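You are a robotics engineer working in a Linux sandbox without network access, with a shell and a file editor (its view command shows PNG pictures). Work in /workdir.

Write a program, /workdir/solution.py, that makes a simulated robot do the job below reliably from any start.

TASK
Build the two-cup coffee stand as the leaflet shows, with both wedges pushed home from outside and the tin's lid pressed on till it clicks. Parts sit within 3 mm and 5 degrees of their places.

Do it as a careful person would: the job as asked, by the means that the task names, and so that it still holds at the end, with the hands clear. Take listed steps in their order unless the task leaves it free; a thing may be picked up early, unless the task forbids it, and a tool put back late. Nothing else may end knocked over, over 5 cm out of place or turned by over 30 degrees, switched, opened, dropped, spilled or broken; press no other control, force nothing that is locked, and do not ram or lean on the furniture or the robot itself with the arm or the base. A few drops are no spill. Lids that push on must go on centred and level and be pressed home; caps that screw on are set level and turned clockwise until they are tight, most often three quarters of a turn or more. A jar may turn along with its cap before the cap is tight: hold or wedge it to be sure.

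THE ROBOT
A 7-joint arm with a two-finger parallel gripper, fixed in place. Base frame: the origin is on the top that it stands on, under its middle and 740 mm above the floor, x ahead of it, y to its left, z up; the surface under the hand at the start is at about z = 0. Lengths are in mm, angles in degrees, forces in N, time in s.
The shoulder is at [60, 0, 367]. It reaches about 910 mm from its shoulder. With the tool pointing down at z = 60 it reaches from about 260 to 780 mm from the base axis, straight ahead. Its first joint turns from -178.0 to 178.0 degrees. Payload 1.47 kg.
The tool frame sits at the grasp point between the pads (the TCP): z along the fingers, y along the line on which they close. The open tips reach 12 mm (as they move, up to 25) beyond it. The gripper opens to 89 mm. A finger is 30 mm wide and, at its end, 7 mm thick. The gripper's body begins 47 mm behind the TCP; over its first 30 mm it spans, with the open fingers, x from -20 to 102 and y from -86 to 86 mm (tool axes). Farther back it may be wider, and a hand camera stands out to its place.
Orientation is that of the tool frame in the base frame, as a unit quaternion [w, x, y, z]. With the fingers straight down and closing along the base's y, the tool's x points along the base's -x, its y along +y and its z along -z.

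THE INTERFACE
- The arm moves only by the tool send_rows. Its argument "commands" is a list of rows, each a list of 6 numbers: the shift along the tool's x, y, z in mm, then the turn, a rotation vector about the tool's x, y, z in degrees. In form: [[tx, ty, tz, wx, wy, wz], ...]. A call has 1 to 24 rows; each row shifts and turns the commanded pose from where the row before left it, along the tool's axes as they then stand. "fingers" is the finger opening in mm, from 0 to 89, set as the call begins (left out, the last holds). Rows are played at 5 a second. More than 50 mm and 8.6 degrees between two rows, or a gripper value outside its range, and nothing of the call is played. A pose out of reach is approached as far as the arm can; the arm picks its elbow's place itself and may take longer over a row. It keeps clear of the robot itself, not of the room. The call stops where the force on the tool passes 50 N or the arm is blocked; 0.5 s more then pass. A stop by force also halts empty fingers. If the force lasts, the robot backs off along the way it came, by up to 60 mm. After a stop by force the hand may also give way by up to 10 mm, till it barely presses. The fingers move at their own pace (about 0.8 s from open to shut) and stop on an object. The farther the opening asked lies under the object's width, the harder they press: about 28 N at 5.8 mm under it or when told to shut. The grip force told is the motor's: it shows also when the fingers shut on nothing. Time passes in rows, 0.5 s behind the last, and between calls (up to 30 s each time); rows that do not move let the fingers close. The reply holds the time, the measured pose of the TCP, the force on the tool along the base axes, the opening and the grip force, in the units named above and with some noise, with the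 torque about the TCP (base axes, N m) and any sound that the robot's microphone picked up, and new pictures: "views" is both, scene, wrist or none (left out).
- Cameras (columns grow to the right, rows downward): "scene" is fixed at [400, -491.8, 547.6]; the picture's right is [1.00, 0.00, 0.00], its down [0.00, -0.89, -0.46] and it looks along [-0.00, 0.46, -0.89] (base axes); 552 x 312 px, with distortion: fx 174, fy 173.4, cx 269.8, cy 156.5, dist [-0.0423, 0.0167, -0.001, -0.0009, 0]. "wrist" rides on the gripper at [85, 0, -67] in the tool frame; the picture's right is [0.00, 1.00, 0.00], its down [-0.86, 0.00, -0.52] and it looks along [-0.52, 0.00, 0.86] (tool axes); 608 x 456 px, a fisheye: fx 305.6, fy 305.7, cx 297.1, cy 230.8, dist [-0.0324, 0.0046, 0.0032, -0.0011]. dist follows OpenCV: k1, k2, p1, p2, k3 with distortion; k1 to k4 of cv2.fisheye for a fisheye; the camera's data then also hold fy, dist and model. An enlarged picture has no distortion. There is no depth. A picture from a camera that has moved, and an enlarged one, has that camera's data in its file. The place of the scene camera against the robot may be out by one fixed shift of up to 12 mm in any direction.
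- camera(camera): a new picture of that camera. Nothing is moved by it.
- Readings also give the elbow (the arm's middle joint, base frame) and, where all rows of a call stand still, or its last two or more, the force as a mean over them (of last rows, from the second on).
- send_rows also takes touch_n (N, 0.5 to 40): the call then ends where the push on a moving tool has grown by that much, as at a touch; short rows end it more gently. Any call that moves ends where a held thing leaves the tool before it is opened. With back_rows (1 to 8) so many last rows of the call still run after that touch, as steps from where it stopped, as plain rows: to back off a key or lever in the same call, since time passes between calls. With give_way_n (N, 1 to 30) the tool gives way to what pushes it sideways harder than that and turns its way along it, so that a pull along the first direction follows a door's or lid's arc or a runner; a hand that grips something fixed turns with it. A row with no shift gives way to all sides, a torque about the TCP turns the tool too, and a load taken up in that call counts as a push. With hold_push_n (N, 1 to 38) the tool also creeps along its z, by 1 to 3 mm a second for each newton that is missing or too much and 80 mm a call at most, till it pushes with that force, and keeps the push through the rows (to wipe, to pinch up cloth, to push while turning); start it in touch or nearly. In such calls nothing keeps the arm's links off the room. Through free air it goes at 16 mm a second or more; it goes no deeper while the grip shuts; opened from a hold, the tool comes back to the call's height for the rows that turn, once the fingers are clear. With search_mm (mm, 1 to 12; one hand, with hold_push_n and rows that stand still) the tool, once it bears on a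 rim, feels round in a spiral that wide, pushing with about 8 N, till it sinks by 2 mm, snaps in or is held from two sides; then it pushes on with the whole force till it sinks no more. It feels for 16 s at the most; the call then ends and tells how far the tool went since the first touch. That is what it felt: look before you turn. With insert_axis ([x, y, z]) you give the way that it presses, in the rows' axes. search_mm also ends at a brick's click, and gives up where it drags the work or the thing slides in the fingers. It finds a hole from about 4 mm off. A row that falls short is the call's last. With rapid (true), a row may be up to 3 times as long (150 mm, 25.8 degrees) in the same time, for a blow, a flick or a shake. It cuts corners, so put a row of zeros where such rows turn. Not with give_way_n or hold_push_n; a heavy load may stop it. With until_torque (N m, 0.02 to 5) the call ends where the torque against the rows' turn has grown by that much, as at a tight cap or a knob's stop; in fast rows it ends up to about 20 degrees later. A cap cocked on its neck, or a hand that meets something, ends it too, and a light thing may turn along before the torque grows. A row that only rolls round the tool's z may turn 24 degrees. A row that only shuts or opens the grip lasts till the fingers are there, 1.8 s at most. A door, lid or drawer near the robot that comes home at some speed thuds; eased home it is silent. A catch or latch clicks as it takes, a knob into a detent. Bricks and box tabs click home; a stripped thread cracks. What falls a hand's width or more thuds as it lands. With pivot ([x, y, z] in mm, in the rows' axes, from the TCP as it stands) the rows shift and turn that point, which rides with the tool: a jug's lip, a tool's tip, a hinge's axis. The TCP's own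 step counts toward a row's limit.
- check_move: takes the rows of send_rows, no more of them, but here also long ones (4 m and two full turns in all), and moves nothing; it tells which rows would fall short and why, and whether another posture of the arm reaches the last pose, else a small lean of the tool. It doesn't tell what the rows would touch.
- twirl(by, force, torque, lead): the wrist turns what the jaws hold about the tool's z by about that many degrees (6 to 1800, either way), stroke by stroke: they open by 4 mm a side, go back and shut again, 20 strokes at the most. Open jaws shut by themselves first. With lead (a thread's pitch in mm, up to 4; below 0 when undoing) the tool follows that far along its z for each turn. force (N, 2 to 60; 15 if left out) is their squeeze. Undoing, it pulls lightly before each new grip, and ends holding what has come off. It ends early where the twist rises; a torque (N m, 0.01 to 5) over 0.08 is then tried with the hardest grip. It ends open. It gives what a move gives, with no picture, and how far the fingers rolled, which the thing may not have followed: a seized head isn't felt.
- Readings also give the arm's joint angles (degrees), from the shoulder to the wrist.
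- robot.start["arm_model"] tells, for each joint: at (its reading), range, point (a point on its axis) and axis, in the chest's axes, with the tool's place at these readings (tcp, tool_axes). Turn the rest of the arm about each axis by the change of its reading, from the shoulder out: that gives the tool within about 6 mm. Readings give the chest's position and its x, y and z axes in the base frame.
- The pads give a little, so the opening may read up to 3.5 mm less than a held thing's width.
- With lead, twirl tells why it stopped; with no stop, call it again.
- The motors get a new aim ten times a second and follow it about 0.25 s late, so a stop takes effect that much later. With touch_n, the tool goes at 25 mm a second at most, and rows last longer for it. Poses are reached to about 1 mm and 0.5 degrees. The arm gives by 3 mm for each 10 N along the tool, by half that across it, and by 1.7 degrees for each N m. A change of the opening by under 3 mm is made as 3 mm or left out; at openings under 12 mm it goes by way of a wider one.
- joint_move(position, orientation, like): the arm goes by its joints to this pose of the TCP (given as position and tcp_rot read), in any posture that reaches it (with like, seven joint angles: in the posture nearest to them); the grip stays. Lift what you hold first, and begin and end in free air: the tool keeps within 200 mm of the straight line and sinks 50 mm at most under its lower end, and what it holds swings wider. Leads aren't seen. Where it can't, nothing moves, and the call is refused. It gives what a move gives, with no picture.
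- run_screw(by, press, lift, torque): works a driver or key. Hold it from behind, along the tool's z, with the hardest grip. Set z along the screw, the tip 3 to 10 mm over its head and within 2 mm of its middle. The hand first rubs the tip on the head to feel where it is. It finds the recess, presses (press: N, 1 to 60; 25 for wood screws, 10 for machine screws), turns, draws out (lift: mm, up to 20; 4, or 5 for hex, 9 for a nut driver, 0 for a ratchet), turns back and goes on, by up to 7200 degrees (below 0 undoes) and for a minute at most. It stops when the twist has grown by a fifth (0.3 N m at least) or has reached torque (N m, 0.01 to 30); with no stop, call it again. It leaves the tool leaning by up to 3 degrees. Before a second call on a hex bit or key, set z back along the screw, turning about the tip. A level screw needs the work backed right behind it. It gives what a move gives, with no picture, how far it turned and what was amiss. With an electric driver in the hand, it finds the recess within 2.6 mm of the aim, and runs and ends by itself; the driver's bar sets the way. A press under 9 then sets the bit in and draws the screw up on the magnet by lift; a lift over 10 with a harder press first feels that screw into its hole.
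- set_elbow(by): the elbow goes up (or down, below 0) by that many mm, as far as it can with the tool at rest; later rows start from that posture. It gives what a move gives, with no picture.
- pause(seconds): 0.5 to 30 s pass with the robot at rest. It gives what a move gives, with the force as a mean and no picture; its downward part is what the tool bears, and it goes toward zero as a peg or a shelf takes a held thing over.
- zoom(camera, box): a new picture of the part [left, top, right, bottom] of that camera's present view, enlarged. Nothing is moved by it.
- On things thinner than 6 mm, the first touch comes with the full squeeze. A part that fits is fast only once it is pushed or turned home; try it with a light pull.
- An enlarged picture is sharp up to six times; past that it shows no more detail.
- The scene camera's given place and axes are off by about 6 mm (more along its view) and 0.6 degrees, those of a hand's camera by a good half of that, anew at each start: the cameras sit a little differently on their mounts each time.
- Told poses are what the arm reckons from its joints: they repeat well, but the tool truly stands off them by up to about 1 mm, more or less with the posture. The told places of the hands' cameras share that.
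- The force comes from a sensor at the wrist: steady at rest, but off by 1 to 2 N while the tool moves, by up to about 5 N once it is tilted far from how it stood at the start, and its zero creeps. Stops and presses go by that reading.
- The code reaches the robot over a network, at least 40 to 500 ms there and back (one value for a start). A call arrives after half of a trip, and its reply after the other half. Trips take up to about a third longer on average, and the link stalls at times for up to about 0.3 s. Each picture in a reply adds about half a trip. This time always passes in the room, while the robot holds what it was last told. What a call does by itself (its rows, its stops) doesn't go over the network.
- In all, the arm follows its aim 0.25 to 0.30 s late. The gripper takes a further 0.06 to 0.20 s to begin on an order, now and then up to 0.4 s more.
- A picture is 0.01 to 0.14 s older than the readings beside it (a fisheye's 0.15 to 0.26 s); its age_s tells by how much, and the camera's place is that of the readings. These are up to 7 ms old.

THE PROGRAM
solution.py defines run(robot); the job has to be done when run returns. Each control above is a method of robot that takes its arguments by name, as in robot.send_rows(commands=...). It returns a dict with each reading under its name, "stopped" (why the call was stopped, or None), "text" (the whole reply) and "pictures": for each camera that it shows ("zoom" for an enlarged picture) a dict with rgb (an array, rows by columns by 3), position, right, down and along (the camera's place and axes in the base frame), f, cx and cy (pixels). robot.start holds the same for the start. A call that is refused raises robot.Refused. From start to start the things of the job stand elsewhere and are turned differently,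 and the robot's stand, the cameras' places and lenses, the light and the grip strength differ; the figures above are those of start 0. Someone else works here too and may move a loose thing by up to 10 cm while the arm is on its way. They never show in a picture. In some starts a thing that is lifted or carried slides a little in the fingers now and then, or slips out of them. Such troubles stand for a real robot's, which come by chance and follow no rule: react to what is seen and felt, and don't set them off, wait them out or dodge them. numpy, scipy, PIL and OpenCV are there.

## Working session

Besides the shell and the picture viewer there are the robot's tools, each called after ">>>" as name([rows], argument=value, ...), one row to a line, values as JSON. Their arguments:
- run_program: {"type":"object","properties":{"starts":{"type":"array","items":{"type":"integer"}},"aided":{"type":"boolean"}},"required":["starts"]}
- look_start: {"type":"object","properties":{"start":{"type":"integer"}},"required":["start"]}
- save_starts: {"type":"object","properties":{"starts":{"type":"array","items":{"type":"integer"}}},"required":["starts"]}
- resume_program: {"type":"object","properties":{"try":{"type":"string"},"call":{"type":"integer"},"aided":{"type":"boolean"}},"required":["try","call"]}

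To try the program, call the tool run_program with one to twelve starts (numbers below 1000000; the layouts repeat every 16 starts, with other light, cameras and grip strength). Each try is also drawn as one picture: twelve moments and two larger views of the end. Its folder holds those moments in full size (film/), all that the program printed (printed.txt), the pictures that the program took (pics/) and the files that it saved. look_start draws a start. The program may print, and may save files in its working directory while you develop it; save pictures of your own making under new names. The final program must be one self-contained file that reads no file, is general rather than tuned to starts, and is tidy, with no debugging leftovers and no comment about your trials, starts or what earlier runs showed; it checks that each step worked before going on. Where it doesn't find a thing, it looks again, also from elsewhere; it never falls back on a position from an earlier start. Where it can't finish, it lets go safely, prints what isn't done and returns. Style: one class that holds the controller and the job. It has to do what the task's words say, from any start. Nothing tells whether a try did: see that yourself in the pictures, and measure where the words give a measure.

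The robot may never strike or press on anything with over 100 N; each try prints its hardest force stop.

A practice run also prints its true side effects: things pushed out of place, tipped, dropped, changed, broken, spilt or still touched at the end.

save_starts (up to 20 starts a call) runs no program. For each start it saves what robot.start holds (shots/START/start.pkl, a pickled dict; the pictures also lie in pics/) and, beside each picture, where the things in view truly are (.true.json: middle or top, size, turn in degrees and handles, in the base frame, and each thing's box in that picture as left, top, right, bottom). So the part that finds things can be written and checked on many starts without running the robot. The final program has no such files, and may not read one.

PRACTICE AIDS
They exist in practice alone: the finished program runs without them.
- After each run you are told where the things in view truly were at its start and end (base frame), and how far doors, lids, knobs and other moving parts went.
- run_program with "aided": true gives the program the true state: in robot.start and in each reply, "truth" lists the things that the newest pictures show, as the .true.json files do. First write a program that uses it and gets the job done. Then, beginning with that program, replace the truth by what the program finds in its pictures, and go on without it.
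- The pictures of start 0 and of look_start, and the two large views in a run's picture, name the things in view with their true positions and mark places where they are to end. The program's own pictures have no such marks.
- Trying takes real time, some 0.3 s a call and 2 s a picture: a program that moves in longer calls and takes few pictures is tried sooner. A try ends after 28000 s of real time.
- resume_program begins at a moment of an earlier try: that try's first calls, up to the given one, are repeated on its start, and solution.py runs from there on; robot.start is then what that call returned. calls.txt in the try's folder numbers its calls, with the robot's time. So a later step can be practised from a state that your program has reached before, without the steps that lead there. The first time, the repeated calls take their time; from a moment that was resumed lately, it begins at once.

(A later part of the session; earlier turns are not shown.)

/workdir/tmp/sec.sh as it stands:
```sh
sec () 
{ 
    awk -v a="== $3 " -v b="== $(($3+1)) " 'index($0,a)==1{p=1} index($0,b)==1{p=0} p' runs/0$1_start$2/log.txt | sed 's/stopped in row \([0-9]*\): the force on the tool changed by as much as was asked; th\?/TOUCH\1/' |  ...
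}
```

```bash
cd /workdir && source tmp/sec.sh; sec 39 33 6 16 230; echo ------; sec 39 35 6 12 230; echo -----;  sec 39 33 14 50 200; echo ----; sec 39 35 14 20 230
```

```text
== 6 scoop: call 314 t 486.9 cpu 70
 grip scoop #0 lean 0 yaw 90 spin 0 room 24.7
 v71 scoop ok 0.66 at [444.3 -18.4   5.   -0.9   0.   -0. ] d [-0.4  0.1  0.  -0.  -0.  -0.8] TRUE[ 0.2  1.4 -0.5] y1 t0/0
 v72 scoop ok 0.87 at [444.3 -18.3   5.   -0.6   0.   -0. ] d [-0.1  0.1  0.  -0.   0.   0.3] TRUE[ 0.2  1.3 -0.5] y1 t0/0
TEST DROP scoop 0.0 [444.65 -18.66  89.7   -0.57  -0.08  -0.08]
   #328 t507.0 send_ {'fingers': 28.8} p[447.6, -18.5, 193.3] F[-0.1, -0.1, -0.4] w28.7/0.0 q[-3, -2, 0, 144, 0, 38, 88]  {'heard': 'thud'}
TROUBLE 330 510.3 the scoop slipped out of the fingers | t: 510.3 position: [447.6, -18.5, 193.3] tcp_rot: [0.0, -0.701, 0.713, 0.0] force: [-0.1, -0.1, -0.4] mean force: [-0.14, -0.16, -0.32] moment: [0.02, -0.02, 0.01] gripper_w
Trying again, since the scoop slipped out of the fingers.
 v73 base ok 0.91 at [ 313.6 -250.9   27.8   -0.1   -0.     0. ] d [-0.9 -0.3 -0.  -0.   0.  -0.1]
FIND AGAIN scoop [444.26 -18.31   5.    -0.57   0.    -0.  ] near [447.6 -18.5 163.3]
 make_out v[74, 75] scoop at [448. -18.  63.] 1  -> False 0.50 [444.3 -18.3   5.   -0.6   0.   -0. ]  TRUE[-196.8  -44.7  -56.5] y-5 t86/0 cpu 0
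 make_out v[77, 78] scoop at [476.  70.   6.] 261 [0.17, 0.4, 0.49, 0.16, 0.38, 0.47, 0.29, 0.48, 0.31, 0.23, 0.4, 0.42, 0.46, 0.42, 0.5, 0.35, 0.46, 0.46, 0.39, 0.51] -> True 0.51 [ 463.7   82.4   85.3  179.8  -19.1 -139.2]  TRUE
FOUND [ 463.7    82.45   85.26  179.8   -19.09 -139.22]
TROUBLE 349 536.7 the hand has no room to take the scoop | t: 536.7 position: [503.8, 53.4, 286.1] tcp_rot: [0.0, 0.965, -0.261, 0.001] force: [-0.1, 0.0, -0.7] moment: [-0.01, -0.01, 0.02] gripper_width: 88.7 finger_force: 0.1 jo
Trying again, since the hand has no room to take the scoop.
 v79 base ok 0.92 at [ 313.8 -250.9   27.8   -0.1   -0.     0. ] d [-0.8 -0.4 -0.  -0.  -0.  -0.1]
------
== 6 scoop: call 369 t 625.0 cpu 94
 grip scoop #0 lean 0 yaw 90 spin 0 room 24.7
 v85 scoop ok 0.66 at [444.6 -17.5   5.   -0.9   0.   -0. ] d [-0.2 -0.5  0.  -0.   0.  -0.8] TRUE[-0.1  0.6 -0.5] y1 t0/0
 v86 scoop ok 0.86 at [444.7 -17.7   5.   -0.6   0.   -0. ] d [ 0.2 -0.2  0.  -0.   0.   0.3] TRUE[-0.2  0.8 -0.5] y1 t0/0
TEST DROP scoop 0.0 [444.29 -18.15  90.3   -0.56   0.    -0.  ]
TROUBLE 385 652.4 the scoop slipped out of the fingers | t: 652.4 position: [447.5, -17.6, 193.5] tcp_rot: [-0.001, -0.701, 0.713, -0.001] force: [0.0, -0.2, -0.1] mean force: [0.0, -0.09, -0.03] moment: [0.03, -0.02, 0.0] gripper
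Trying again, since the scoop slipped out of the fingers.
 v87 base ok 0.87 at [ 315.3 -250.2   27.8   -0.1    0.     0. ] d [-0.   0.1 -0.  -0.  -0.  -0.1]
FIND AGAIN scoop [444.73 -17.75   5.    -0.56   0.    -0.  ] near [447.5  -17.68 163.5 ]
 make_out v[88, 89] scoop at [448. -18.  63.] 1  -> False 0.50 [444.7 -17.7   5.   -0.6   0.   -0. ]  TRUE[-88.2 -41.2 -56.5] y136 t86/0 cpu 0
 make_out v[91, 92] scoop at [476.  71.   6.] 261 [0.14, 0.1, 0.32, 0.14, 0.11, 0.34, 0.14, 0.16, 0.19, 0.17, 0.1, 0.22, 0.1, 0.27, 0.32, 0.25, 0.31, 0.23, 0.18, 0.23] -> False 0.50 [444.7 -17.7   5.   -0.6   0.   -0. ]  TRUE[-88.
 make_out v[93, 94] scoop at [359. -56.   6.] 261 [0.82, 0.49, 0.82, 0.63, 0.43, 0.83, 0.46, 0.42, 0.4, 0.33] -> True 0.83 [400.3 -99.5   5.3  79.2  82.5 -55. ]  TRUE[-0.3 -0.9 -0.1] y56 t86/86 cpu 4
-----
== 14 crest: call 741 t 1164.4 cpu 126
 grip crest #54 lean 12 yaw -0 spin 0 room 12.3
TROUBLE 742 1166.3 a pose is out of reach | t: 1166.3 position: [329.3, -323.4, 306.7] tcp_rot: [-0.002, 1.0, -0.001, -0.006] force: [-0.5, -0.1, -0.9] mean force: [-0.45, -0.14, -0.94] moment: [0.03,
Trying again, since a pose is out of reach.
 v146 base ok 0.99 at [ 313.5 -250.5   27.8    0.2    0.     0. ] d [-0.7  1.  -0.  -0.   0.   0.2]
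FIND AGAIN crest [444.86  53.52  24.5   -0.12   0.    -0.  ] near [ 328.94 -323.28  276.7 ]
 make_out v[] crest at [730. -90.   3.] 288 [] -> False 0.50 [444.9  53.5  24.5  -0.1   0.   -0. ]  TRUE[ 0.1  1.5 -0. ] y0 t0/0 cpu 0
 make_out v[148] crest at [620.  44.   3.] 288 [] -> False 0.50 [444.9  53.5  24.5  -0.1   0.   -0. ]  TRUE[ 0.1  1.5 -0. ] y0 t0/0 cpu 0
 make_out v[149, 150] crest at [592. 149.   3.] 288 [0.42, 0.44, 0.35, 0.31, 0.32, 0.34, 0.26, 0.35, 0.36, 0.34, 0.4, 0.4, 0.35, 0.35, 0.4, 0.35, 0.39, 0.36, 0.42, 0.37] -> False 0.50 [444.9  53.5  24
 make_out v[152, 153] crest at [414. -11.  25.] 288 [0.22, 0.21, 0.2, 0.19, 0.17, 0.22, 0.17, 0.2, 0.16, 0.16, 0.56, 0.56, 0.54, 0.54, 0.52, 0.49, 0.53, 0.52, 0.43, 0.43] -> True 0.56 [ 373.8   12.3  
FOUND [ 373.8    12.27   19.3  -179.95  -20.09    5.37]
 grip crest #13 lean 0 yaw -90 spin 0 room 16.2
 v154 crest ok 0.71 at [ 373.9   20.9   19.3 -178.2  -20.1    5.4] d [-0.1 -8.6  0.9  0.6  0.2  1.7] TRUE[65.1 32.3  6.3] y178 t0/21
 grip crest #13 lean 0 yaw -88 spin 0 room 16.2
 v155 crest ok 0.75 at [ 373.6   21.8   19.3 -178.1  -20.1    5.4] d [ 0.3 -0.9 -0.   0.   0.   0. ] TRUE[65.4 31.4  6.3] y178 t0/21
 v156 crest ok 0.73 at [ 373.1   22.    19.3 -178.5  -20.1    5.4] d [ 0.5 -0.3 -0.2 -0.1 -0.  -0.4] TRUE[66.  31.2  6.3] y178 t0/21
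FIND AGAIN crest [ 373.08   22.01   19.3  -178.49  -20.09    5.37] near [379.04  23.81  35.71]
 make_out v[157, 158] crest at [379.  24.  36.] 1  -> False 0.50 [ 373.1   22.    19.3 -178.5  -20.1    5.4]  TRUE[66.  31.2  6.3] y178 t0/21 cpu 0
 make_out v[160, 161] crest at [249. -65.   3.] 288 [0.24, 0.3, 0.37, 0.33, 0.37, 0.2, 0.28, 0.3, 0.31, 0.35, 0.34, 0.34, 0.31, 0.28, 0.33, 0.3, 0.33, 0.34, 0.29, 0.36] -> False 0.50 [ 373.1   22.    
 make_out v[163, 164] crest at [480.  19.   3.] 288 [0.35, 0.34, 0.24, 0.3, 0.3, 0.26, 0.27, 0.25, 0.23, 0.25, 0.78, 0.7, 0.56, 0.61, 0.59, 0.56, 0.62, 0.6, 0.68, 0.65] -> True 0.78 [445.   52.3  22.6
FOUND [444.99  52.32  22.65   0.71  -1.69  -7.56]
 grip crest #52 lean 0 yaw 0 spin 0 room 13.2
 v165 crest ok 0.85 at [446.8  53.6  22.6  -0.8  -1.7  -7.6] d [ 1.8  1.2  0.1 -0.   0.2 -1.5] TRUE[-1.3 -0.9  2. ] y1 t0/8
 v166 crest ok 0.72 at [447.8  53.9  22.6  -1.7  -1.7  -7.6] d [ 1.   0.4  0.  -0.   0.1 -0.9] TRUE[-2.4 -1.3  2. ] y2 t0/8
   #836 t1342.2 send_ {'touch_n': 20} p[448.6, 61.8, 86.7] F[-1.0, 0.8, 13.8] w47.3/11.7 q[16, 17, -5, 143, -16, 21, -153] stopped in row 3: the held thing left the tool; the commanded pose is now t 
TROUBLE 836 1342.2 the crest slipped out of the fingers | t: 1342.2 position: [448.6, 61.8, 86.7] tcp_rot: [0.005, 0.007, 0.998, -0.065] force: [-1.0, 0.8, 13.8] moment: [-0.03, -0.05, 0.05] gripper_w
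Trying again, since the crest slipped out of the fingers.
   #837 t1343.5 send_ {'touch_n': 15} p[446.0, 60.5, 100.9] F[0.0, -0.4, -0.6] w0.0/22.8 q[15, 14, -4, 144, -15, 24, -155] stopped in row 1: the held thing left the tool; the commanded pose is now t 
 v167 base ok 0.99 at [ 313.7 -250.8   27.8    0.     0.     0. ] d [-0.5  0.8 -0.  -0.   0.   0.1]
FIND AGAIN crest [447.83  53.95  22.65  -1.7   -1.69  -7.56] near [448.87  57.91  56.95]
 make_out v[168, 169] crest at [447.  56.  40.] 1  -> True 0.88 [445.1  52.7  23.1  -0.4  -0.2  -7.6]  TRUE[-0.1  0.   1.5] y0 t0/8 cpu 0
FOUND [445.09  52.66  23.11  -0.39  -0.19  -7.63]
 grip crest #52 lean 0 yaw -0 spin 0 room 13.2
 v170 crest ok 0.88 at [445.6  53.5  23.1  -0.4  -0.2  -7.6] d [ 0.5  0.8  0.1 -0.   0.  -0. ] TRUE[-0.6 -0.8  1.5] y0 t0/8
 v171 crest ok 0.78 at [446.1  53.5  23.1  -1.1  -0.2  -7.6] d [ 0.4  0.   0.  -0.   0.1 -0.7] TRUE[-1.1 -0.8  1.5] y1 t0/8
   #860 t1387.0 send_ {'touch_n': 20} p[451.9, 61.9, 92.1] F[-1.2, -1.9, 22.1] w34.3/11.9 q[15, 16, -4, 143, -16, 22, -154] stopped in row 3: the held thing left the tool; the commanded pose is now t 
TROUBLE 860 1387.0 the crest slipped out of the fingers | t: 1387.0 position: [451.9, 61.9, 92.1] tcp_rot: [0.006, 0.003, 0.998, -0.063] force: [-1.2, -1.9, 22.1] moment: [-0.44, 0.17, 0.03] gripper_w
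Trying again, since the crest slipped out of the fingers.
   #861 t1388.2 send_ {'touch_n': 15} p[446.3, 60.9, 96.7] F[-0.1, -0.2, -0.5] w0.0/20.2 q[15, 15, -4, 144, -16, 23, -154] stopped in row 1: the held thing left the tool; the commanded pose is now t 
 v172 base ok 0.98 at [ 313.8 -250.7   27.8    0.     0.     0. ] d [-0.4  0.9 -0.  -0.   0.   0. ]
FIND AGAIN crest [446.08  53.48  23.11  -1.07  -0.19  -7.63] near [452.25  58.13  62.34]
 make_out v[173, 174] crest at [446.  56.  41.] 1  -> True 0.88 [444.5  51.7  23.7  -1.    0.3  -7.6]  TRUE[ 0.3 -0.1  0.9] y1 t0/8 cpu 0
FOUND [444.54  51.73  23.68  -1.04   0.34  -7.62]
 grip crest #52 lean 0 yaw -1 spin 0 room 14.1
 v175 crest ok 0.94 at [445.   52.7  23.7  -0.8   0.3  -7.6] d [ 0.5  1.   0.1 -0.  -0.   0.3] TRUE[-0.1 -1.   0.9] y1 t0/8
 v176 crest ok 0.78 at [445.3  53.4  23.7  -1.2   0.3  -7.6] d [ 0.3  0.7  0.1  0.   0.1 -0.5] TRUE[-0.5 -1.7  0.9] y1 t0/8
   #884 t1431.0 send_ {'touch_n': 20} p[450.8, 61.2, 91.9] F[-2.4, -2.2, 23.7] w35.2/15.1 q[16, 16, -6, 144, -15, 21, -154] stopped in row 3: the held thing left the tool; the commanded pose is now t 
TROUBLE 884 1431.0 the crest slipped out of the fingers | t: 1431.0 position: [450.8, 61.2, 91.9] tcp_rot: [0.007, 0.006, 0.998, -0.06] force: [-2.4, -2.2, 23.7] moment: [-0.07, 0.05, 0.07] gripper_wi
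Trying again, since the crest slipped out of the fingers.
   #885 t1432.4 send_ {'touch_n': 15} p[446.4, 61.0, 101.1] F[-0.4, -0.2, -0.8] w0.0/22.6 q[16, 14, -5, 144, -15, 24, -155] stopped in row 1: the held thing left the tool; the commanded pose is now t 
----
== 14 crest: call 745 t 1264.2 cpu 133
 grip crest #0 lean 0 yaw 90 spin 0 room 16.1
 v147 crest ok 0.97 at [444.9  54.9  24.5   0.1   0.   -0. ] d [ 0.  -0.1  0.   0.  -0.   0.2] TRUE[ 0.1  0.1 -0. ] y0 t0/0
 v148 crest ok 0.98 at [444.5  54.6  24.5   0.   -0.   -0. ] d [-0.4 -0.3 -0.  -0.  -0.  -0.1] TRUE[ 0.5  0.4 -0. ] y0 t0/0
TEST DROP crest 0.0 [445.15  54.67  92.5    0.04  -0.08   0.08]
TROUBLE 760 1290.0 the crest slipped out of the fingers | t: 1290.0 position: [445.0, 55.3, 131.6] tcp_rot: [0.001, -0.707, 0.708, 0.002] force: [0.4, -0.6, 0.4] mean force: [0.34, -0.62, 0.41] moment: [0.1, 0.04, 0.0] gripper_wid
Trying again, since the crest slipped out of the fingers.
 v149 base ok 0.99 at [ 315.  -249.6   27.8   -0.     0.     0. ] d [ 0.2  0.3 -0.  -0.   0.  -0. ]
FIND AGAIN crest [444.46  54.62  24.5    0.04  -0.    -0.  ] near [444.96  55.43 101.6 ]
 make_out v[150, 151] crest at [444.  55.  42.] 1  -> False 0.50 [444.5  54.6  24.5   0.   -0.   -0. ]  TRUE[-27.5   2.4 -15. ] y6 t90/0 cpu 0
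 make_out v[153, 154] crest at [404. 246.   3.] 288 [0.16, 0.16, 0.18, 0.17, 0.16, 0.16, 0.16, 0.2, 0.11, 0.09, 0.43, 0.4, 0.44, 0.46, 0.41, 0.42, 0.36, 0.4, 0.4, 0.37] -> False 0.50 [444.5  54.6  24.5   0.   -0.   -0. ]  TRUE[-27
 make_out v[155] crest at [ 638. -207.    3.] 288 [] -> False 0.50 [444.5  54.6  24.5   0.   -0.   -0. ]  TRUE[-27.5   2.4 -15. ] y6 t90/0 cpu 0
 make_out v[157, 158] crest at [414. 241.   3.] 288 [0.23, 0.15, 0.19, 0.15, 0.15, 0.15, 0.15, 0.18, 0.05, 0.05, 0.42, 0.41, 0.44, 0.36, 0.39, 0.42, 0.44, 0.38, 0.42, 0.42] -> False 0.50 [444.5  54.6  24.5   0.   -0.   -0. ]  TRUE
 make_out v[164, 165] crest at [414. 239.   3.] 288 [0.01, 0.01, 0.23, 0.12, 0.19, 0.24, 0.01, 0.01, 0.17, 0.1, 0.28, 0.45, 0.47, 0.38, -0.04, 0.4, 0.36, 0.38, 0.44, 0.4] -> False 0.50 [444.5  54.6  24.5   0.   -0.   -0. ]  cpu 13
 make_out v[166] crest at [620. 119.   3.] 288 [] -> False 0.50 [444.5  54.6  24.5   0.   -0.   -0. ]  cpu 0
 make_out v[171, 172] crest at [350. -26.   3.] 288 [0.08, 0.08, 0.1, 0.1, 0.05, 0.05, 0.06, 0.06, 0.06, 0.06, 0.22, -0.04, 0.26, -0.04, 0.24, 0.23, 0.29, 0.23, -0.04, -0.04] -> False 0.50 [444.5  54.6  24.5   0.   -0.   -0. ]  TR
 make_out v[173, 174] crest at [608. 196.   3.] 288 [0.3, 0.3, 0.23, 0.17, 0.24, 0.27, 0.2, 0.17, 0.19, 0.24, 0.27, 0.31, 0.34, 0.25, 0.35, 0.3, 0.32, 0.3, 0.39, 0.3] -> False 0.50 [444.5  54.6  24.5   0.   -0.   -0. ]  TRUE[-27.5
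 make_out v[175, 176] crest at [ 429. -657.  113.] 288 [0.25, 0.24, 0.21, 0.22, 0.22, 0.22, 0.22, 0.18, 0.23, 0.18, 0.25, 0.24, 0.28, 0.23, 0.28, 0.22, 0.27, 0.26, 0.25, 0.19] -> False 0.50 [444.5  54.6  24.5   0.   -0.   -0. ]  T
 make_out v[177, 178] crest at [-146. -344.    3.] 288 [0.15, 0.15, 0.17, 0.17, 0.22, 0.15, 0.16, 0.16, 0.17, 0.19, 0.18, 0.19, 0.16, 0.18, 0.15, 0.13, 0.15, 0.19, 0.14, 0.13] -> False 0.50 [444.5  54.6  24.5   0.   -0.   -0. ]  T
   REFUSED joint_move it found no way there; nothing moved [ 272. -132.  291.] [-32. -45.   0. 160.  -0.  65.  54.]
```

```bash
cd /workdir && grep -n -B8 -A6 "TROUBLE 621" runs/039_start33/log.txt | cut -c1-250; echo; grep -n -B8 -A6 "TROUBLE 476" runs/039_start38/log.txt | cut -c1-250
```

```text
228-   #594 t932.8 send_ {'touch_n': 3} p[307.2, -503.7, 31.0] F[-0.6, 0.0, -0.4] w13.9/28.3 q[-68, 55, -1, 83, 18, 59, 31] stopped in row 7: the force on the tool changed by as much as was asked; th 
229- grip wedge #0 lean 0 yaw 68 spin 0 room 19.8
230- v123 wedge ok 0.96 at [ 304.4 -510.2   -0.  -112.4    0.     0. ] d [-0.3  0.1 -0.   0.   0.  -0.2] TRUE[1.5 0.7 0.1] y0 t0/0
231- v124 wedge ok 0.94 at [ 304.7 -510.2   -0.  -112.3   -0.     0. ] d [-0.2  0.3 -0.   0.  -0.   0. ] TRUE[1.2 0.6 0.1] y0 t0/0
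232- v125 held wedge 0.86 0.86 at [326.3 -61.7 253.6 -90.3  -0.2  -0.1] d [-0.2  0.1 -0.2 -0.   0.1 -0. ] TRUE[0.7 1.8 0.5] y0 t0/0
233- v126 upright ok 0.94 at [ 334.2 -117.2   27.3    0.1    0.7   -0.1] d [-1.2 -0.4 -0.   0.   0.  -0. ] TRUE[ 1.7  2.1 -0.8] y0 t0/1
234-   #619 t968.7 send_ {'touch_n': 3} p[328.1, -72.5, 232.1] F[-1.2, 0.5, -1.1] w13.9/28.2 q[-14, -31, -1, 162, -1, 50, 76] stopped in row 8: the force on the tool changed by as much as was asked; th 
235-   #620 t970.3 send_ {'touch_n': 4} p[329.0, -58.1, 232.6] F[-1.7, -1.8, -1.2] w13.9/28.0 q[-13, -31, 1, 162, 0, 50, 78] stopped in row 2: the force on the tool changed by as much as was asked; th 
236:TROUBLE 621 971.4 a move ended early: stopped in row 2: the force on the tool changed by as much as was asked; the commanded pose now lies on the row's line, as far along as the tool got | t: 971.4 position: [328.1, -72.1, 232.3] tcp_rot: [0.007,
237-Trying again, since a move ended early: stopped in row 2: the force on the tool changed by as much as was asked; the commanded pose now lies on the row's line, as far along as the tool got.
238- v127 base ok 0.97 at [ 313.7 -250.6   27.8    0.     0.     0. ] d [-0.4  0.9 -0.  -0.   0.   0. ]
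239- v128 held wedge 0.46 0.78 at [326.8 -58.9 250.7 -90.   12.1  -0.1] d [ 0.3  1.2 -0.  -0.   0.  12. ] TRUE[1.2 1.4 0.8] y0 t11/12
240- v129 upright ok 0.97 at [ 333.6 -117.1   27.3    0.1    0.7   -0.1] d [-0.6  0.1 -0.   0.   0.  -0. ] TRUE[ 2.3  2.  -0.8] y0 t0/1
241-   #634 t992.1 send_ {'touch_n': 3} p[327.0, -76.5, 232.5] F[-0.5, 1.5, -1.1] w13.9/28.3 q[-17, -33, 9, 164, -9, 48, 87] stopped in row 12: the force on the tool changed by as much as was asked; t 
242- v130 wedge ok 0.65 at [326.2 -81.2 204.  -89.    0.2  -1.5] d [-7.6 -0.3  0.  -1.   0.2  0.9] TRUE[ 1.3  5.5 -0.9] y-1 t4/2

172- grip upright #0 lean 0 yaw -180 spin 0 room 24.5
173- v98 upright ok 0.84 at [440.6 130.2  22.5   0.7  -0.    0. ] d [ 0.4 -0.7  0.   0.   0.   0.6] TRUE[-0.6 -0.2 -0. ] y-1 t0/0
174- v99 upright ok 0.77 at [440.3 130.3  22.5   0.8  -0.    0. ] d [-0.3  0.   0.   0.  -0.   0.1] TRUE[-0.3 -0.3 -0. ] y-1 t0/0
175- v100 held upright 0.39 0.60 at [ 195.8 -379.9   85.    -0.1    2.4   -0.1] d [-1.2  3.4 -0.  -0.1  0.   2.3] TRUE[ 2.4 -0.2  0.6] y0 t2/2
176- v101 base ok 0.93 at [ 314.9 -249.9   27.8   -0.     0.     0. ] d [ 0.4  0.4 -0.  -0.   0.  -0. ]
177-   #475 t718.9 send_ {'touch_n': 4} p[329.2, -315.2, 231.1] F[-0.3, -0.5, -0.5] w18.0/28.1 q[-49, -3, -1, 138, 2, 44, -52] stopped in row 10: the force on the tool changed by as much as was asked; t 
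178-  before press [-0.02 -0.09  4.45 -0.01  0.24  0.06]
179-   #476 t720.9 send_ {'touch_n': 10} p[329.2, -315.4, 231.1] F[-0.4, -1.0, -0.5] w18.0/28.1 q[-49, -3, -1, 138, 2, 44, -52] stopped in row 7: the force on the tool changed by as much as was asked; th 
180:TROUBLE 476 720.9 the upright does not go home | t: 720.9 position: [329.2, -315.4, 231.1] tcp_rot: [0.001, 1.0, 0.0, 0.019] force: [-0.4, -1.0, -0.5] moment: [0.0, 0.04, 0.0] gripper_width: 18.0 finger_force: 28.1 joint angles: [-49.2, -3.4, -1.
181-Trying again, since the upright does not go home.
182- v102 base ok 0.90 at [ 314.3 -249.5   27.8   -0.1    0.     0. ] d [-0.6  0.4 -0.  -0.  -0.  -0. ]
183- v103 held upright 0.38 0.76 at [ 197.2 -378.3   80.7   -0.1   -0.1    0.2] d [-1.4  7.9 -0.   0.   0.   0. ] TRUE[ 2.  -0.3  1.8] y0 t0/0
184- v104 base ok 0.92 at [ 314.7 -249.9   27.8   -0.1    0.     0. ] d [-0.2 -0.  -0.  -0.   0.  -0. ]
185-   #496 t749.9 send_ {'touch_n': 4} p[329.6, -315.8, 252.9] F[-0.2, 0.0, -0.3] w18.0/27.7 q[-50, -6, -1, 137, 3, 48, -52] stopped in row 3: the force on the tool changed by as much as was asked; th 
186-   #499 t754.8 send_ {'touch_n': 4} p[328.7, -315.1, 237.4] F[0.0, -0.3, -0.2] w18.0/28.5 q[-50, -4, -1, 138, 3, 45, -52] stopped in row 11: the force on the tool changed by as much as was asked; t 
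```

```bash
cd /workdir && for f in runs/03[0-9]_start*/log.txt; do awk -v f=$f '/held wedge/{h=1} /upright ok/&&h{u=$0} /touch_n.: [34]}/&&h&&/w1[34]/{print f, $1, $6, $7, $8, $9, $10, $11,$12, $18,$19,$20,$21,$22,$23,$24} /wedge (ok|MISS)/&&h{print "     ->", substr($0,1,130); h=0}' $f; done | cut -c1-170 | tail -70
```

```text
     ->  v95 wedge ok 0.98 at [328.1 -76.8 203.3 -89.6   0.   -0.7] d [-5.7 -1.6  0.2 -0.7 -0.1  0.7] TRUE[0.7 1.  0.8] y0 t2/1
     ->  v101 wedge MISS 0.34 at [ 333.4 -357.3  202.9   90.5   -0.     1.1] d [-8.2 -3.6  0.   0.  -0.1  0.6] TRUE[-3.6  0.1  0.2] y-1 t1
runs/035_start16/log.txt #153 p[112.0, -578.3, 28.0] F[0.1, 0.0, 0.3] w14.1/28.2 35, -152] stopped in row 7: the
     ->  v43 wedge ok 0.92 at [ 163.1 -109.2   -0.   -71.1   -0.    -0. ] d [ 3.2 -0.4 -0.  -0.  -0.  -0.1] TRUE[-0.4  1.9  0.1] y0 t0/0
     ->  v99 wedge ok 0.96 at [ 313.1 -489.3    0.    48.6    0.    -0. ] d [-0.9 -0.1  0.  -0.   0.  -0.3] TRUE[-0.8  0.7  0.1] y0 t0/0
runs/035_start16/log.txt #527 p[330.4, -77.2, 232.1] F[-0.7, 0.1, -0.1] w14.1/27.8 48, 77] stopped in row 11: the
     ->  v103 wedge ok 0.97 at [329.1 -77.1 204.2 -90.7  -0.5   0. ] d [-8.7 -1.2 -0.2  0.1 -0.4 -0.7] TRUE[ 0.   2.2 -1.2] y0 t4/1
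runs/035_start16/log.txt #576 p[328.4, -353.0, 233.2] F[-0.1, -0.8, 0.0] w14.1/28.4 47, -142] stopped in row 11: the
     ->  v109 wedge ok 0.97 at [ 328.8 -353.5  204.2   90.3   -0.4    0.4] d [-8.8 -0.6 -0.4 -0.3 -0.6  0.2] TRUE[-0.9 -1.6 -1.2] y0 t3/1
runs/035_start18/log.txt #155 p[278.3, -517.8, 27.8] F[-0.6, -0.1, 0.0] w13.9/21.2 30, -153] stopped in row 7: the
     ->  v43 wedge ok 0.92 at [  82.6 -173.8   -0.   -56.4   -0.     0. ] d [ 0.9 -0.2 -0.  -0.  -0.   0. ] TRUE[-0.3  0.3  0.1] y-1 t0/0
runs/035_start20/log.txt #171 p[266.4, -518.8, 28.8] F[0.4, 0.2, 0.3] w14.1/28.0 27, 3] stopped in row 7: the
     ->  v47 wedge ok 0.91 at [ 128.1 -164.3   -0.   -72.8   -0.    -0. ] d [ 0.2  0.1 -0.  -0.  -0.  -0. ] TRUE[-0.2  1.   0.1] y0 t0/0
runs/035_start20/log.txt #194 p[323.6, -465.5, 30.7] F[0.3, -0.1, 0.3] w14.1/27.7 69, 25] stopped in row 6: the
     ->  v114 wedge ok 0.95 at [ 322.1 -469.9   -0.  -102.9    0.     0. ] d [-0.2 -0.3 -0.   0.   0.  -0.1] TRUE[0.2 0.9 0.1] y0 t0/0
runs/035_start20/log.txt #670 p[329.7, -79.6, 232.5] F[-0.7, 0.0, 0.1] w14.1/28.1 49, 75] stopped in row 12: the
     ->  v118 wedge ok 0.94 at [328.6 -77.9 204.5 -90.5  -0.8   0.5] d [-9.8 -0.8 -0.2  0.7 -0.7 -0.3] TRUE[ 0.5  2.  -1.6] y1 t3/1
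runs/035_start20/log.txt #718 p[328.3, -354.6, 234.0] F[0.1, -1.0, -0.3] w14.1/27.3 47, 39] stopped in row 13: the
     ->  v124 wedge ok 0.84 at [ 327.9 -354.6  203.5   89.    -1.7    0.3] d [-10.3   0.1  -0.6  -0.3  -1.5  -0.6] TRUE[-0.1 -0.2  0.3] y0
     ->  v43 wedge ok 0.97 at [181.4 -21.1  -0.  -86.4  -0.   -0. ] d [-1.   0.3  0.  -0.  -0.  -0.3] TRUE[-1.   0.3  0.1] y0 t0/0
runs/035_start26/log.txt #153 p[274.4, -517.9, 27.6] F[-0.1, 0.4, 0.4] w14.0/24.1 30, -140] stopped in row 7: the
     ->  v43 wedge ok 0.95 at [ 127.8 -144.6   -0.   -67.7   -0.    -0. ] d [ 1.1  0.9 -0.  -0.  -0.   0.2] TRUE[0.3 0.1 0.1] y0 t0/0
runs/035_start28/log.txt #155 p[86.4, -479.5, 28.1] F[-0.2, -0.1, 0.4] w13.9/22.3 18, -16] stopped in row 7: the
     ->  v43 wedge ok 0.95 at [ 120.7 -137.5    0.  -112.4    0.    -0. ] d [0.4 1.3 0.  0.  0.  0.1] TRUE[ 0.2 -1.1  0.1] y0 t0/0
     ->  v94 wedge ok 0.94 at [  83.9 -470.4   -0.   106.7    0.    -0. ] d [-0.3 -0.4 -0.  -0.   0.  -0.1] TRUE[ 1.  -1.4  0.1] y0 t0/0
runs/035_start28/log.txt #501 p[327.2, -52.4, 243.8] F[-0.1, -0.1, 0.0] w13.9/22.2 52, 79] {'stops so far': '2, the
runs/035_start28/log.txt #503 p[328.9, -57.2, 232.4] F[-0.2, -0.4, 0.0] w13.9/22.5 50, 78] {'stops so far': '2, the
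runs/035_start28/log.txt #504 p[329.6, -80.1, 232.7] F[-1.3, 0.5, -0.3] w13.9/22.2 50, 75] stopped in row 12: the
     ->  v98 wedge ok 0.93 at [328.5 -77.6 204.  -91.9  -0.1  -0.1] d [-9.7 -0.9 -0.   0.3 -0.2 -1.2] TRUE[ 0.8  1.8 -0.9] y1 t3/0
runs/035_start28/log.txt #556 p[326.0, -378.3, 243.6] F[-0.2, -0.2, -0.1] w13.9/21.9 52, -146] {'stops so far': '2, the
runs/035_start28/log.txt #558 p[327.3, -374.5, 232.7] F[-0.1, -0.3, -0.2] w13.9/22.0 52, -145] {'stops so far': '2, the
runs/035_start28/log.txt #559 p[326.8, -351.4, 231.9] F[0.0, -0.2, -2.3] w13.9/21.7 50, -143] stopped in row 12: the
     ->  v104 wedge ok 0.87 at [ 326.9 -351.   203.3   89.7   -0.7    0.9] d [-8.2 -0.6 -0.1 -0.2 -0.7  0.2] TRUE[ 0.9 -2.1  0.7] y0 t5/1
runs/039_start32/log.txt #155 p[113.0, -577.2, 30.7] F[0.0, -0.2, 0.4] w14.0/23.9 30, -151] stopped in row 5: the
     ->  v43 wedge ok 0.92 at [ 161.5 -108.    -0.   -70.9   -0.    -0. ] d [ 2.  -0.2 -0.  -0.  -0.  -0. ] TRUE[1.2 0.6 0.1] y0 t0/0
runs/039_start33/log.txt #155 p[94.7, -578.5, 27.9] F[0.2, -0.2, 0.6] w13.9/27.7 33, -159] stopped in row 7: the
     ->  v43 wedge ok 0.94 at [ 147.4 -144.7   -0.   -82.    -0.    -0. ] d [ 1.7  1.4 -0.  -0.  -0.   0.2] TRUE[1.2 0.8 0.1] y0 t0/0
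     ->  v120 wedge ok 0.86 at [ 324.2 -551.5   -0.  -112.3    0.    -0. ] d [ 0.5  0.4 -0.  -0.   0.  -0.2] TRUE[1.6 0.9 0.1] y0 t0/0
runs/039_start33/log.txt #594 p[307.2, -503.7, 31.0] F[-0.6, 0.0, -0.4] w13.9/28.3 59, 31] stopped in row 7: the
     ->  v123 wedge ok 0.96 at [ 304.4 -510.2   -0.  -112.4    0.     0. ] d [-0.3  0.1 -0.   0.   0.  -0.2] TRUE[1.5 0.7 0.1] y0 t0/0
runs/039_start33/log.txt #619 p[328.1, -72.5, 232.1] F[-1.2, 0.5, -1.1] w13.9/28.2 50, 76] stopped in row 8: the
runs/039_start33/log.txt #620 p[329.0, -58.1, 232.6] F[-1.7, -1.8, -1.2] w13.9/28.0 50, 78] stopped in row 2: the
runs/039_start33/log.txt #634 p[327.0, -76.5, 232.5] F[-0.5, 1.5, -1.1] w13.9/28.3 48, 87] stopped in row 12: the
     ->  v130 wedge ok 0.65 at [326.2 -81.2 204.  -89.    0.2  -1.5] d [-7.6 -0.3  0.  -1.   0.2  0.9] TRUE[ 1.3  5.5 -0.9] y-1 t4/2
runs/039_start33/log.txt #710 p[329.2, -352.7, 233.7] F[-0.8, -0.9, -1.0] w13.9/27.9 49, -144] stopped in row 12: the
     ->  v144 wedge ok 0.97 at [ 327.4 -353.3  203.5   90.4   -1.     0.3] d [-8.8  1.5 -0.4 -0.6 -0.7  0.1] TRUE[ 0.6 -1.7 -0.6] y0 t5/1
runs/039_start34/log.txt #157 p[278.5, -518.8, 28.1] F[0.3, 0.3, 0.4] w14.0/27.9 30, -153] stopped in row 7: the
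     ->  v43 wedge ok 0.95 at [  83.1 -174.4   -0.   -56.7   -0.     0. ] d [ 0.9  0.5 -0.  -0.  -0.   0. ] TRUE[-0.7  0.9  0.1] y0 t0/0
runs/039_start34/log.txt #212 p[228.5, -549.0, 31.8] F[0.1, 0.2, 0.6] w14.0/28.1 82, -20] stopped in row 6: the
     ->  v145 wedge ok 0.94 at [ 279.4 -509.8   -0.    85.5    0.    -0. ] d [ 0.6  0.3 -0.  -0.   0.  -0.4] TRUE[-1.2 -1.4  0.1] y0 t0/0
runs/039_start34/log.txt #754 p[330.2, -79.9, 232.0] F[0.1, 1.9, -0.3] w14.0/27.5 49, 76] stopped in row 11: the
     ->  v149 wedge ok 0.92 at [328.8 -77.  203.8 -90.4   0.   -0.4] d [-9.5 -1.   0.2  0.1  0.1  0.1] TRUE[ 0.1  1.2 -0.7] y-1 t5/0
runs/039_start34/log.txt #803 p[329.8, -351.5, 232.8] F[0.1, -1.1, -1.5] w14.0/28.0 50, -144] stopped in row 11: the
     ->  v155 wedge ok 0.88 at [ 329.1 -352.8  204.4   90.5   -0.2    0.1] d [-8.8  0.4  0.  -0.7 -0.1  0.7] TRUE[-1.  -2.4 -0.4] y0 t6/0
     ->  v48 wedge MISS 0.00 at [ 119.3 -163.9   -0.   -68.1    0.    -0. ] d [ 0.2  0.5 -0.  -0.  -0.  -0.2] TRUE[90.9 21.4  0.1] y-11 t0
     ->  v135 wedge ok 0.95 at [ 298.3 -489.5    0.   -79.2    0.     0. ] d [-1.2 -0.2  0.   0.   0.   0.1] TRUE[-0.3  0.5  0.1] y0 t0/0
runs/039_start35/log.txt #667 p[328.2, -77.6, 232.3] F[-0.1, 0.4, 0.0] w14.0/28.2 50, 76] stopped in row 12: the
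     ->  v139 wedge ok 0.95 at [327.6 -76.8 204.3 -89.2  -1.   -0.3] d [-9.5 -0.3 -0.2  0.1 -0.7  0.6] TRUE[ 0.2  1.8 -1.4] y-1 t3/1
runs/039_start35/log.txt #716 p[327.0, -354.0, 234.5] F[0.7, -1.6, -0.1] w14.0/28.0 54, -146] stopped in row 11: the
     ->  v145 wedge ok 0.87 at [ 327.4 -353.4  204.    89.7   -0.5    0.7] d [-8.9 -0.6  0.1 -0.  -0.4 -0. ] TRUE[ 0.4 -0.7  0. ] y0 t5/1
runs/039_start36/log.txt #156 p[265.9, -519.4, 28.2] F[-0.3, 0.0, 0.6] w13.9/28.4 29, 2] stopped in row 7: the
     ->  v43 wedge ok 0.94 at [ 128.1 -164.3   -0.   -72.8   -0.    -0. ] d [ 0.6  0.3 -0.  -0.  -0.   0.1] TRUE[-0.1  1.1  0.1] y0 t0/0
runs/039_start36/log.txt #180 p[330.5, -469.3, 30.9] F[0.1, 0.4, -0.3] w13.9/28.3 55, 40] stopped in row 6: the
     ->  v119 wedge ok 0.89 at [ 331.4 -473.2   -0.  -114.8   -0.     0. ] d [-2.8  3.5 -0.   0.  -0.  18.1] TRUE[-0.1 -0.6  0.1] y0 t0/0
runs/039_start36/log.txt #620 p[328.8, -56.3, 232.3] F[-0.2, 0.3, 0.5] w13.9/28.3 51, 76] stopped in row 2: the
runs/039_start36/log.txt #634 p[328.6, -80.7, 232.8] F[-0.1, 1.5, 0.4] w13.9/27.7 50, 71] stopped in row 12: the
     ->  v127 wedge ok 0.93 at [328.2 -78.2 204.8 -91.1   0.4   0.1] d [-9.6  0.1 -0.1  0.2  0.2 -0.1] TRUE[ 0.   3.5 -2.7] y0 t0/0
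runs/039_start36/log.txt #707 p[328.6, -352.6, 232.9] F[-0.6, 0.2, 0.5] w13.9/27.2 47, -141] stopped in row 11: the
     ->  v139 wedge ok 0.95 at [ 328.7 -352.2  204.3   90.5   -0.8    0. ] d [-7.7 -0.3 -0.5 -0.6 -0.7  0.7] TRUE[-0.6 -2.8 -1.4] y0 t2/1
runs/039_start38/log.txt #155 p[280.5, -479.9, 29.8] F[-0.3, 0.0, 0.1] w14.0/28.0 42, 19] stopped in row 7: the
```

```bash
cd /workdir && source tmp/sec.sh; sec 39 36 12 40 200
```

```text
== 12 wedge: call 597 t 900.1 cpu 121
 grip wedge #0 lean 0 yaw 47 spin 0 room 10.6
 v119 wedge ok 0.89 at [ 331.4 -473.2   -0.  -114.8   -0.     0. ] d [-2.8  3.5 -0.   0.  -0.  18.1] TRUE[-0.1 -0.6  0.1] y0 t0/0
 grip wedge #0 lean 0 yaw 65 spin 0 room 8.3
 v120 wedge ok 0.94 at [ 331.6 -474.2   -0.  -114.8   -0.     0. ] d [ 0.9  0.7 -0.  -0.   0.  -0. ] TRUE[-0.4  0.5  0.1] y0 t0/0
 v121 wedge ok 0.97 at [ 331.2 -473.9   -0.  -114.7   -0.     0. ] d [-0.1 -0.5 -0.  -0.  -0.   0.1] TRUE[0.1 0.2 0.1] y0 t0/0
 v122 held wedge 0.82 0.87 at [327.2 -61.1 253.4 -90.1  -3.    0.1] d [ 0.6 -0.4 -0.4  0.   0.2 -3. ] TRUE[ 0.8  1.6 -0.9] y0 t0/3
 v123 upright ok 0.93 at [ 335.8 -114.8   27.4   -1.1    0.3    0.3] d [-1.5 -0.8 -0.  -0.   0.   0. ] TRUE[ 0.8  0.4 -0.9] y1 t0/0
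   #620 t933.6 send_ {'touch_n': 4} p[328.8, -56.3, 232.3] F[-0.2, 0.3, 0.5] w13.9/28.3 q[-12, -31, -2, 162, 2, 51, 76] TOUCH2 
TROUBLE 621 934.6 a move ended early: TOUCH2e commanded pose now lies on the row's line, as far along as the tool got | t: 934.6 position: [328.4, -52.5, 242.9] tcp_rot: [-0.016, 0.708, -0.705, -0.021
Trying again, since a move ended early: TOUCH2e commanded pose now lies on the row's line, as far along as the tool got.
 v124 base ok 0.99 at [ 315.  -249.5   27.8   -0.     0.     0. ] d [ 0.2  0.3 -0.  -0.   0.   0. ]
 v125 held wedge 0.91 0.91 at [327.7 -59.8 253.1 -89.9   0.1   0.1] d [-0.2  0.1 -0.1  0.  -0.   0. ] TRUE[ 0.4  1.1 -1. ] y0 t3/0
 v126 upright ok 0.95 at [ 335.5 -114.9   27.4   -1.1    0.3    0.3] d [-0.3 -0.1 -0.  -0.   0.   0. ] TRUE[ 1.1  0.5 -0.9] y1 t0/0
   #634 t954.8 send_ {'touch_n': 3} p[328.6, -80.7, 232.8] F[-0.1, 1.5, 0.4] w13.9/27.7 q[-17, -30, -2, 161, 3, 50, 71] TOUCH12 
 v127 wedge ok 0.93 at [328.2 -78.2 204.8 -91.1   0.4   0.1] d [-9.6  0.1 -0.1  0.2  0.2 -0.1] TRUE[ 0.   3.5 -2.7] y0 t0/0
  SEATED wedge [-28.6   0.3   1.7   0.3   0.1  -0.1] nominal [-27.6    0.41   1.54] []
   #641 t963.4 send_ {'fingers': 80.0} p[329.5, -85.6, 311.7] F[0.1, 0.3, 0.1] w79.7/0.0 q[-18, -36, -2, 151, 2, 66, 71]  
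   #642 t965.7 joint {} p[328.1, -87.4, 294.1] F[-0.2, 0.4, 0.5] w79.7/0.1 q[-10, -38, -1, 156, -12, 61, -3]  
   #643 t966.8 send_ {} p[327.6, -87.8, 285.7] F[-0.1, 0.1, 0.8] w79.7/0.1 q[-10, -38, -1, 158, -13, 59, -3]  
   #644 t969.8 send_ {'touch_n': 4} p[327.7, -87.6, 230.4] F[-0.2, 0.3, 0.6] w79.7/0.0 q[-11, -32, 0, 164, -15, 48, 0]  
   #645 t970.8 send_ {} p[328.4, -85.1, 230.4] F[-0.1, 0.2, 0.6] w79.7/0.0 q[-11, -32, 0, 163, -14, 48, 0]  
   #646 t971.8 send_ {'fingers': 72.7} p[328.3, -85.0, 231.7] F[-0.4, -0.2, 0.8] w72.8/0.2 q[-11, -32, 0, 163, -14, 48, 0]  
   #647 t972.9 send_ {'fingers': 65.8} p[328.1, -88.7, 232.6] F[-0.4, 0.4, 0.7] w66.3/1.6 q[-11, -32, -1, 163, -15, 48, -1]  
   #648 t973.9 send_ {'fingers': 59.3} p[328.1, -91.6, 233.9] F[0.2, 1.3, 1.6] w61.1/4.6 q[-11, -32, -1, 163, -15, 48, -1]  
   #649 t974.9 send_ {'fingers': 54.1} p[328.2, -93.9, 235.2] F[0.4, 1.1, 3.2] w56.1/4.6 q[-12, -32, -2, 163, -15, 48, -2]  
   #650 t976.0 send_ {'fingers': 49.1} p[328.3, -96.2, 235.4] F[0.3, 1.3, 3.7] w51.5/4.8 q[-12, -32, -2, 163, -15, 48, -2]  
   #651 t977.0 send_ {'fingers': 44.5} p[327.9, -98.1, 236.2] F[0.3, 0.9, 3.1] w46.5/4.8 q[-12, -32, -2, 163, -15, 48, -2]  
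   #652 t978.0 send_ {'fingers': 39.5} p[327.5, -101.1, 236.7] F[0.3, 1.0, 1.3] w40.9/4.5 q[-12, -32, -2, 163, -16, 48, -3]  
   #653 t979.1 send_ {'fingers': 33.9} p[328.0, -103.9, 237.6] F[-0.8, 1.0, 0.8] w36.3/7.2 q[-12, -31, -3, 162, -16, 48, -3]  
   #654 t980.3 send_ {'fingers': 42.3} p[327.9, -103.9, 237.6] F[-0.4, 0.2, 0.5] w41.9/0.0 q[-12, -32, -3, 162, -16, 48, -3]  
   #655 t981.5 send_ {} p[328.3, -106.0, 241.7] F[0.0, 0.5, 0.2] w41.9/0.0 q[-10, -30, -12, 159, -7, 51, -15]  
   #656 t982.9 send_ {'fingers': 34.9} p[328.3, -106.0, 241.5] F[-0.1, 0.2, 0.1] w35.3/0.7 q[-10, -30, -12, 159, -7, 51, -15]  
   #657 t984.6 send_ {'fingers': 28.299999999999997} p[327.6, -108.0, 241.6] F[-0.1, 0.9, 0.5] w33.5/13.6 q[-10, -30, -12, 159, -8, 51, -15]  
   #658 t990.4 send_ {'fingers': 0.0} p[327.6, -108.0, 241.6] F[0.2, 0.5, 0.0] w33.5/27.1 q[-10, -30, -12, 159, -8, 51, -14]  
   #659 t991.9 send_ {'fingers': 45.5} p[327.5, -108.4, 242.2] F[-0.1, 0.6, 0.4] w45.3/0.0 q[-10, -30, -12, 159, -7, 51, -15]  
   #660 t993.1 send_ {} p[327.8, -107.5, 306.9] F[-0.1, 0.8, 0.0] w45.3/0.1 q[-10, -36, -11, 152, -7, 64, -15]  
 v128 wedge ok 1.00 at [ 328.1 -105.7  202.7  -91.2    0.5   -0. ] d [-1.1  0.8 -0.3  0.3  0.2 -0.1] TRUE[ 0.1 -0.   0.5] y0 t0/0
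  SEATED wedge [-1.1  0.8 -0.3  0.3  0.2 -0.1] nominal [-0.1   0.34 -0.57] []
```

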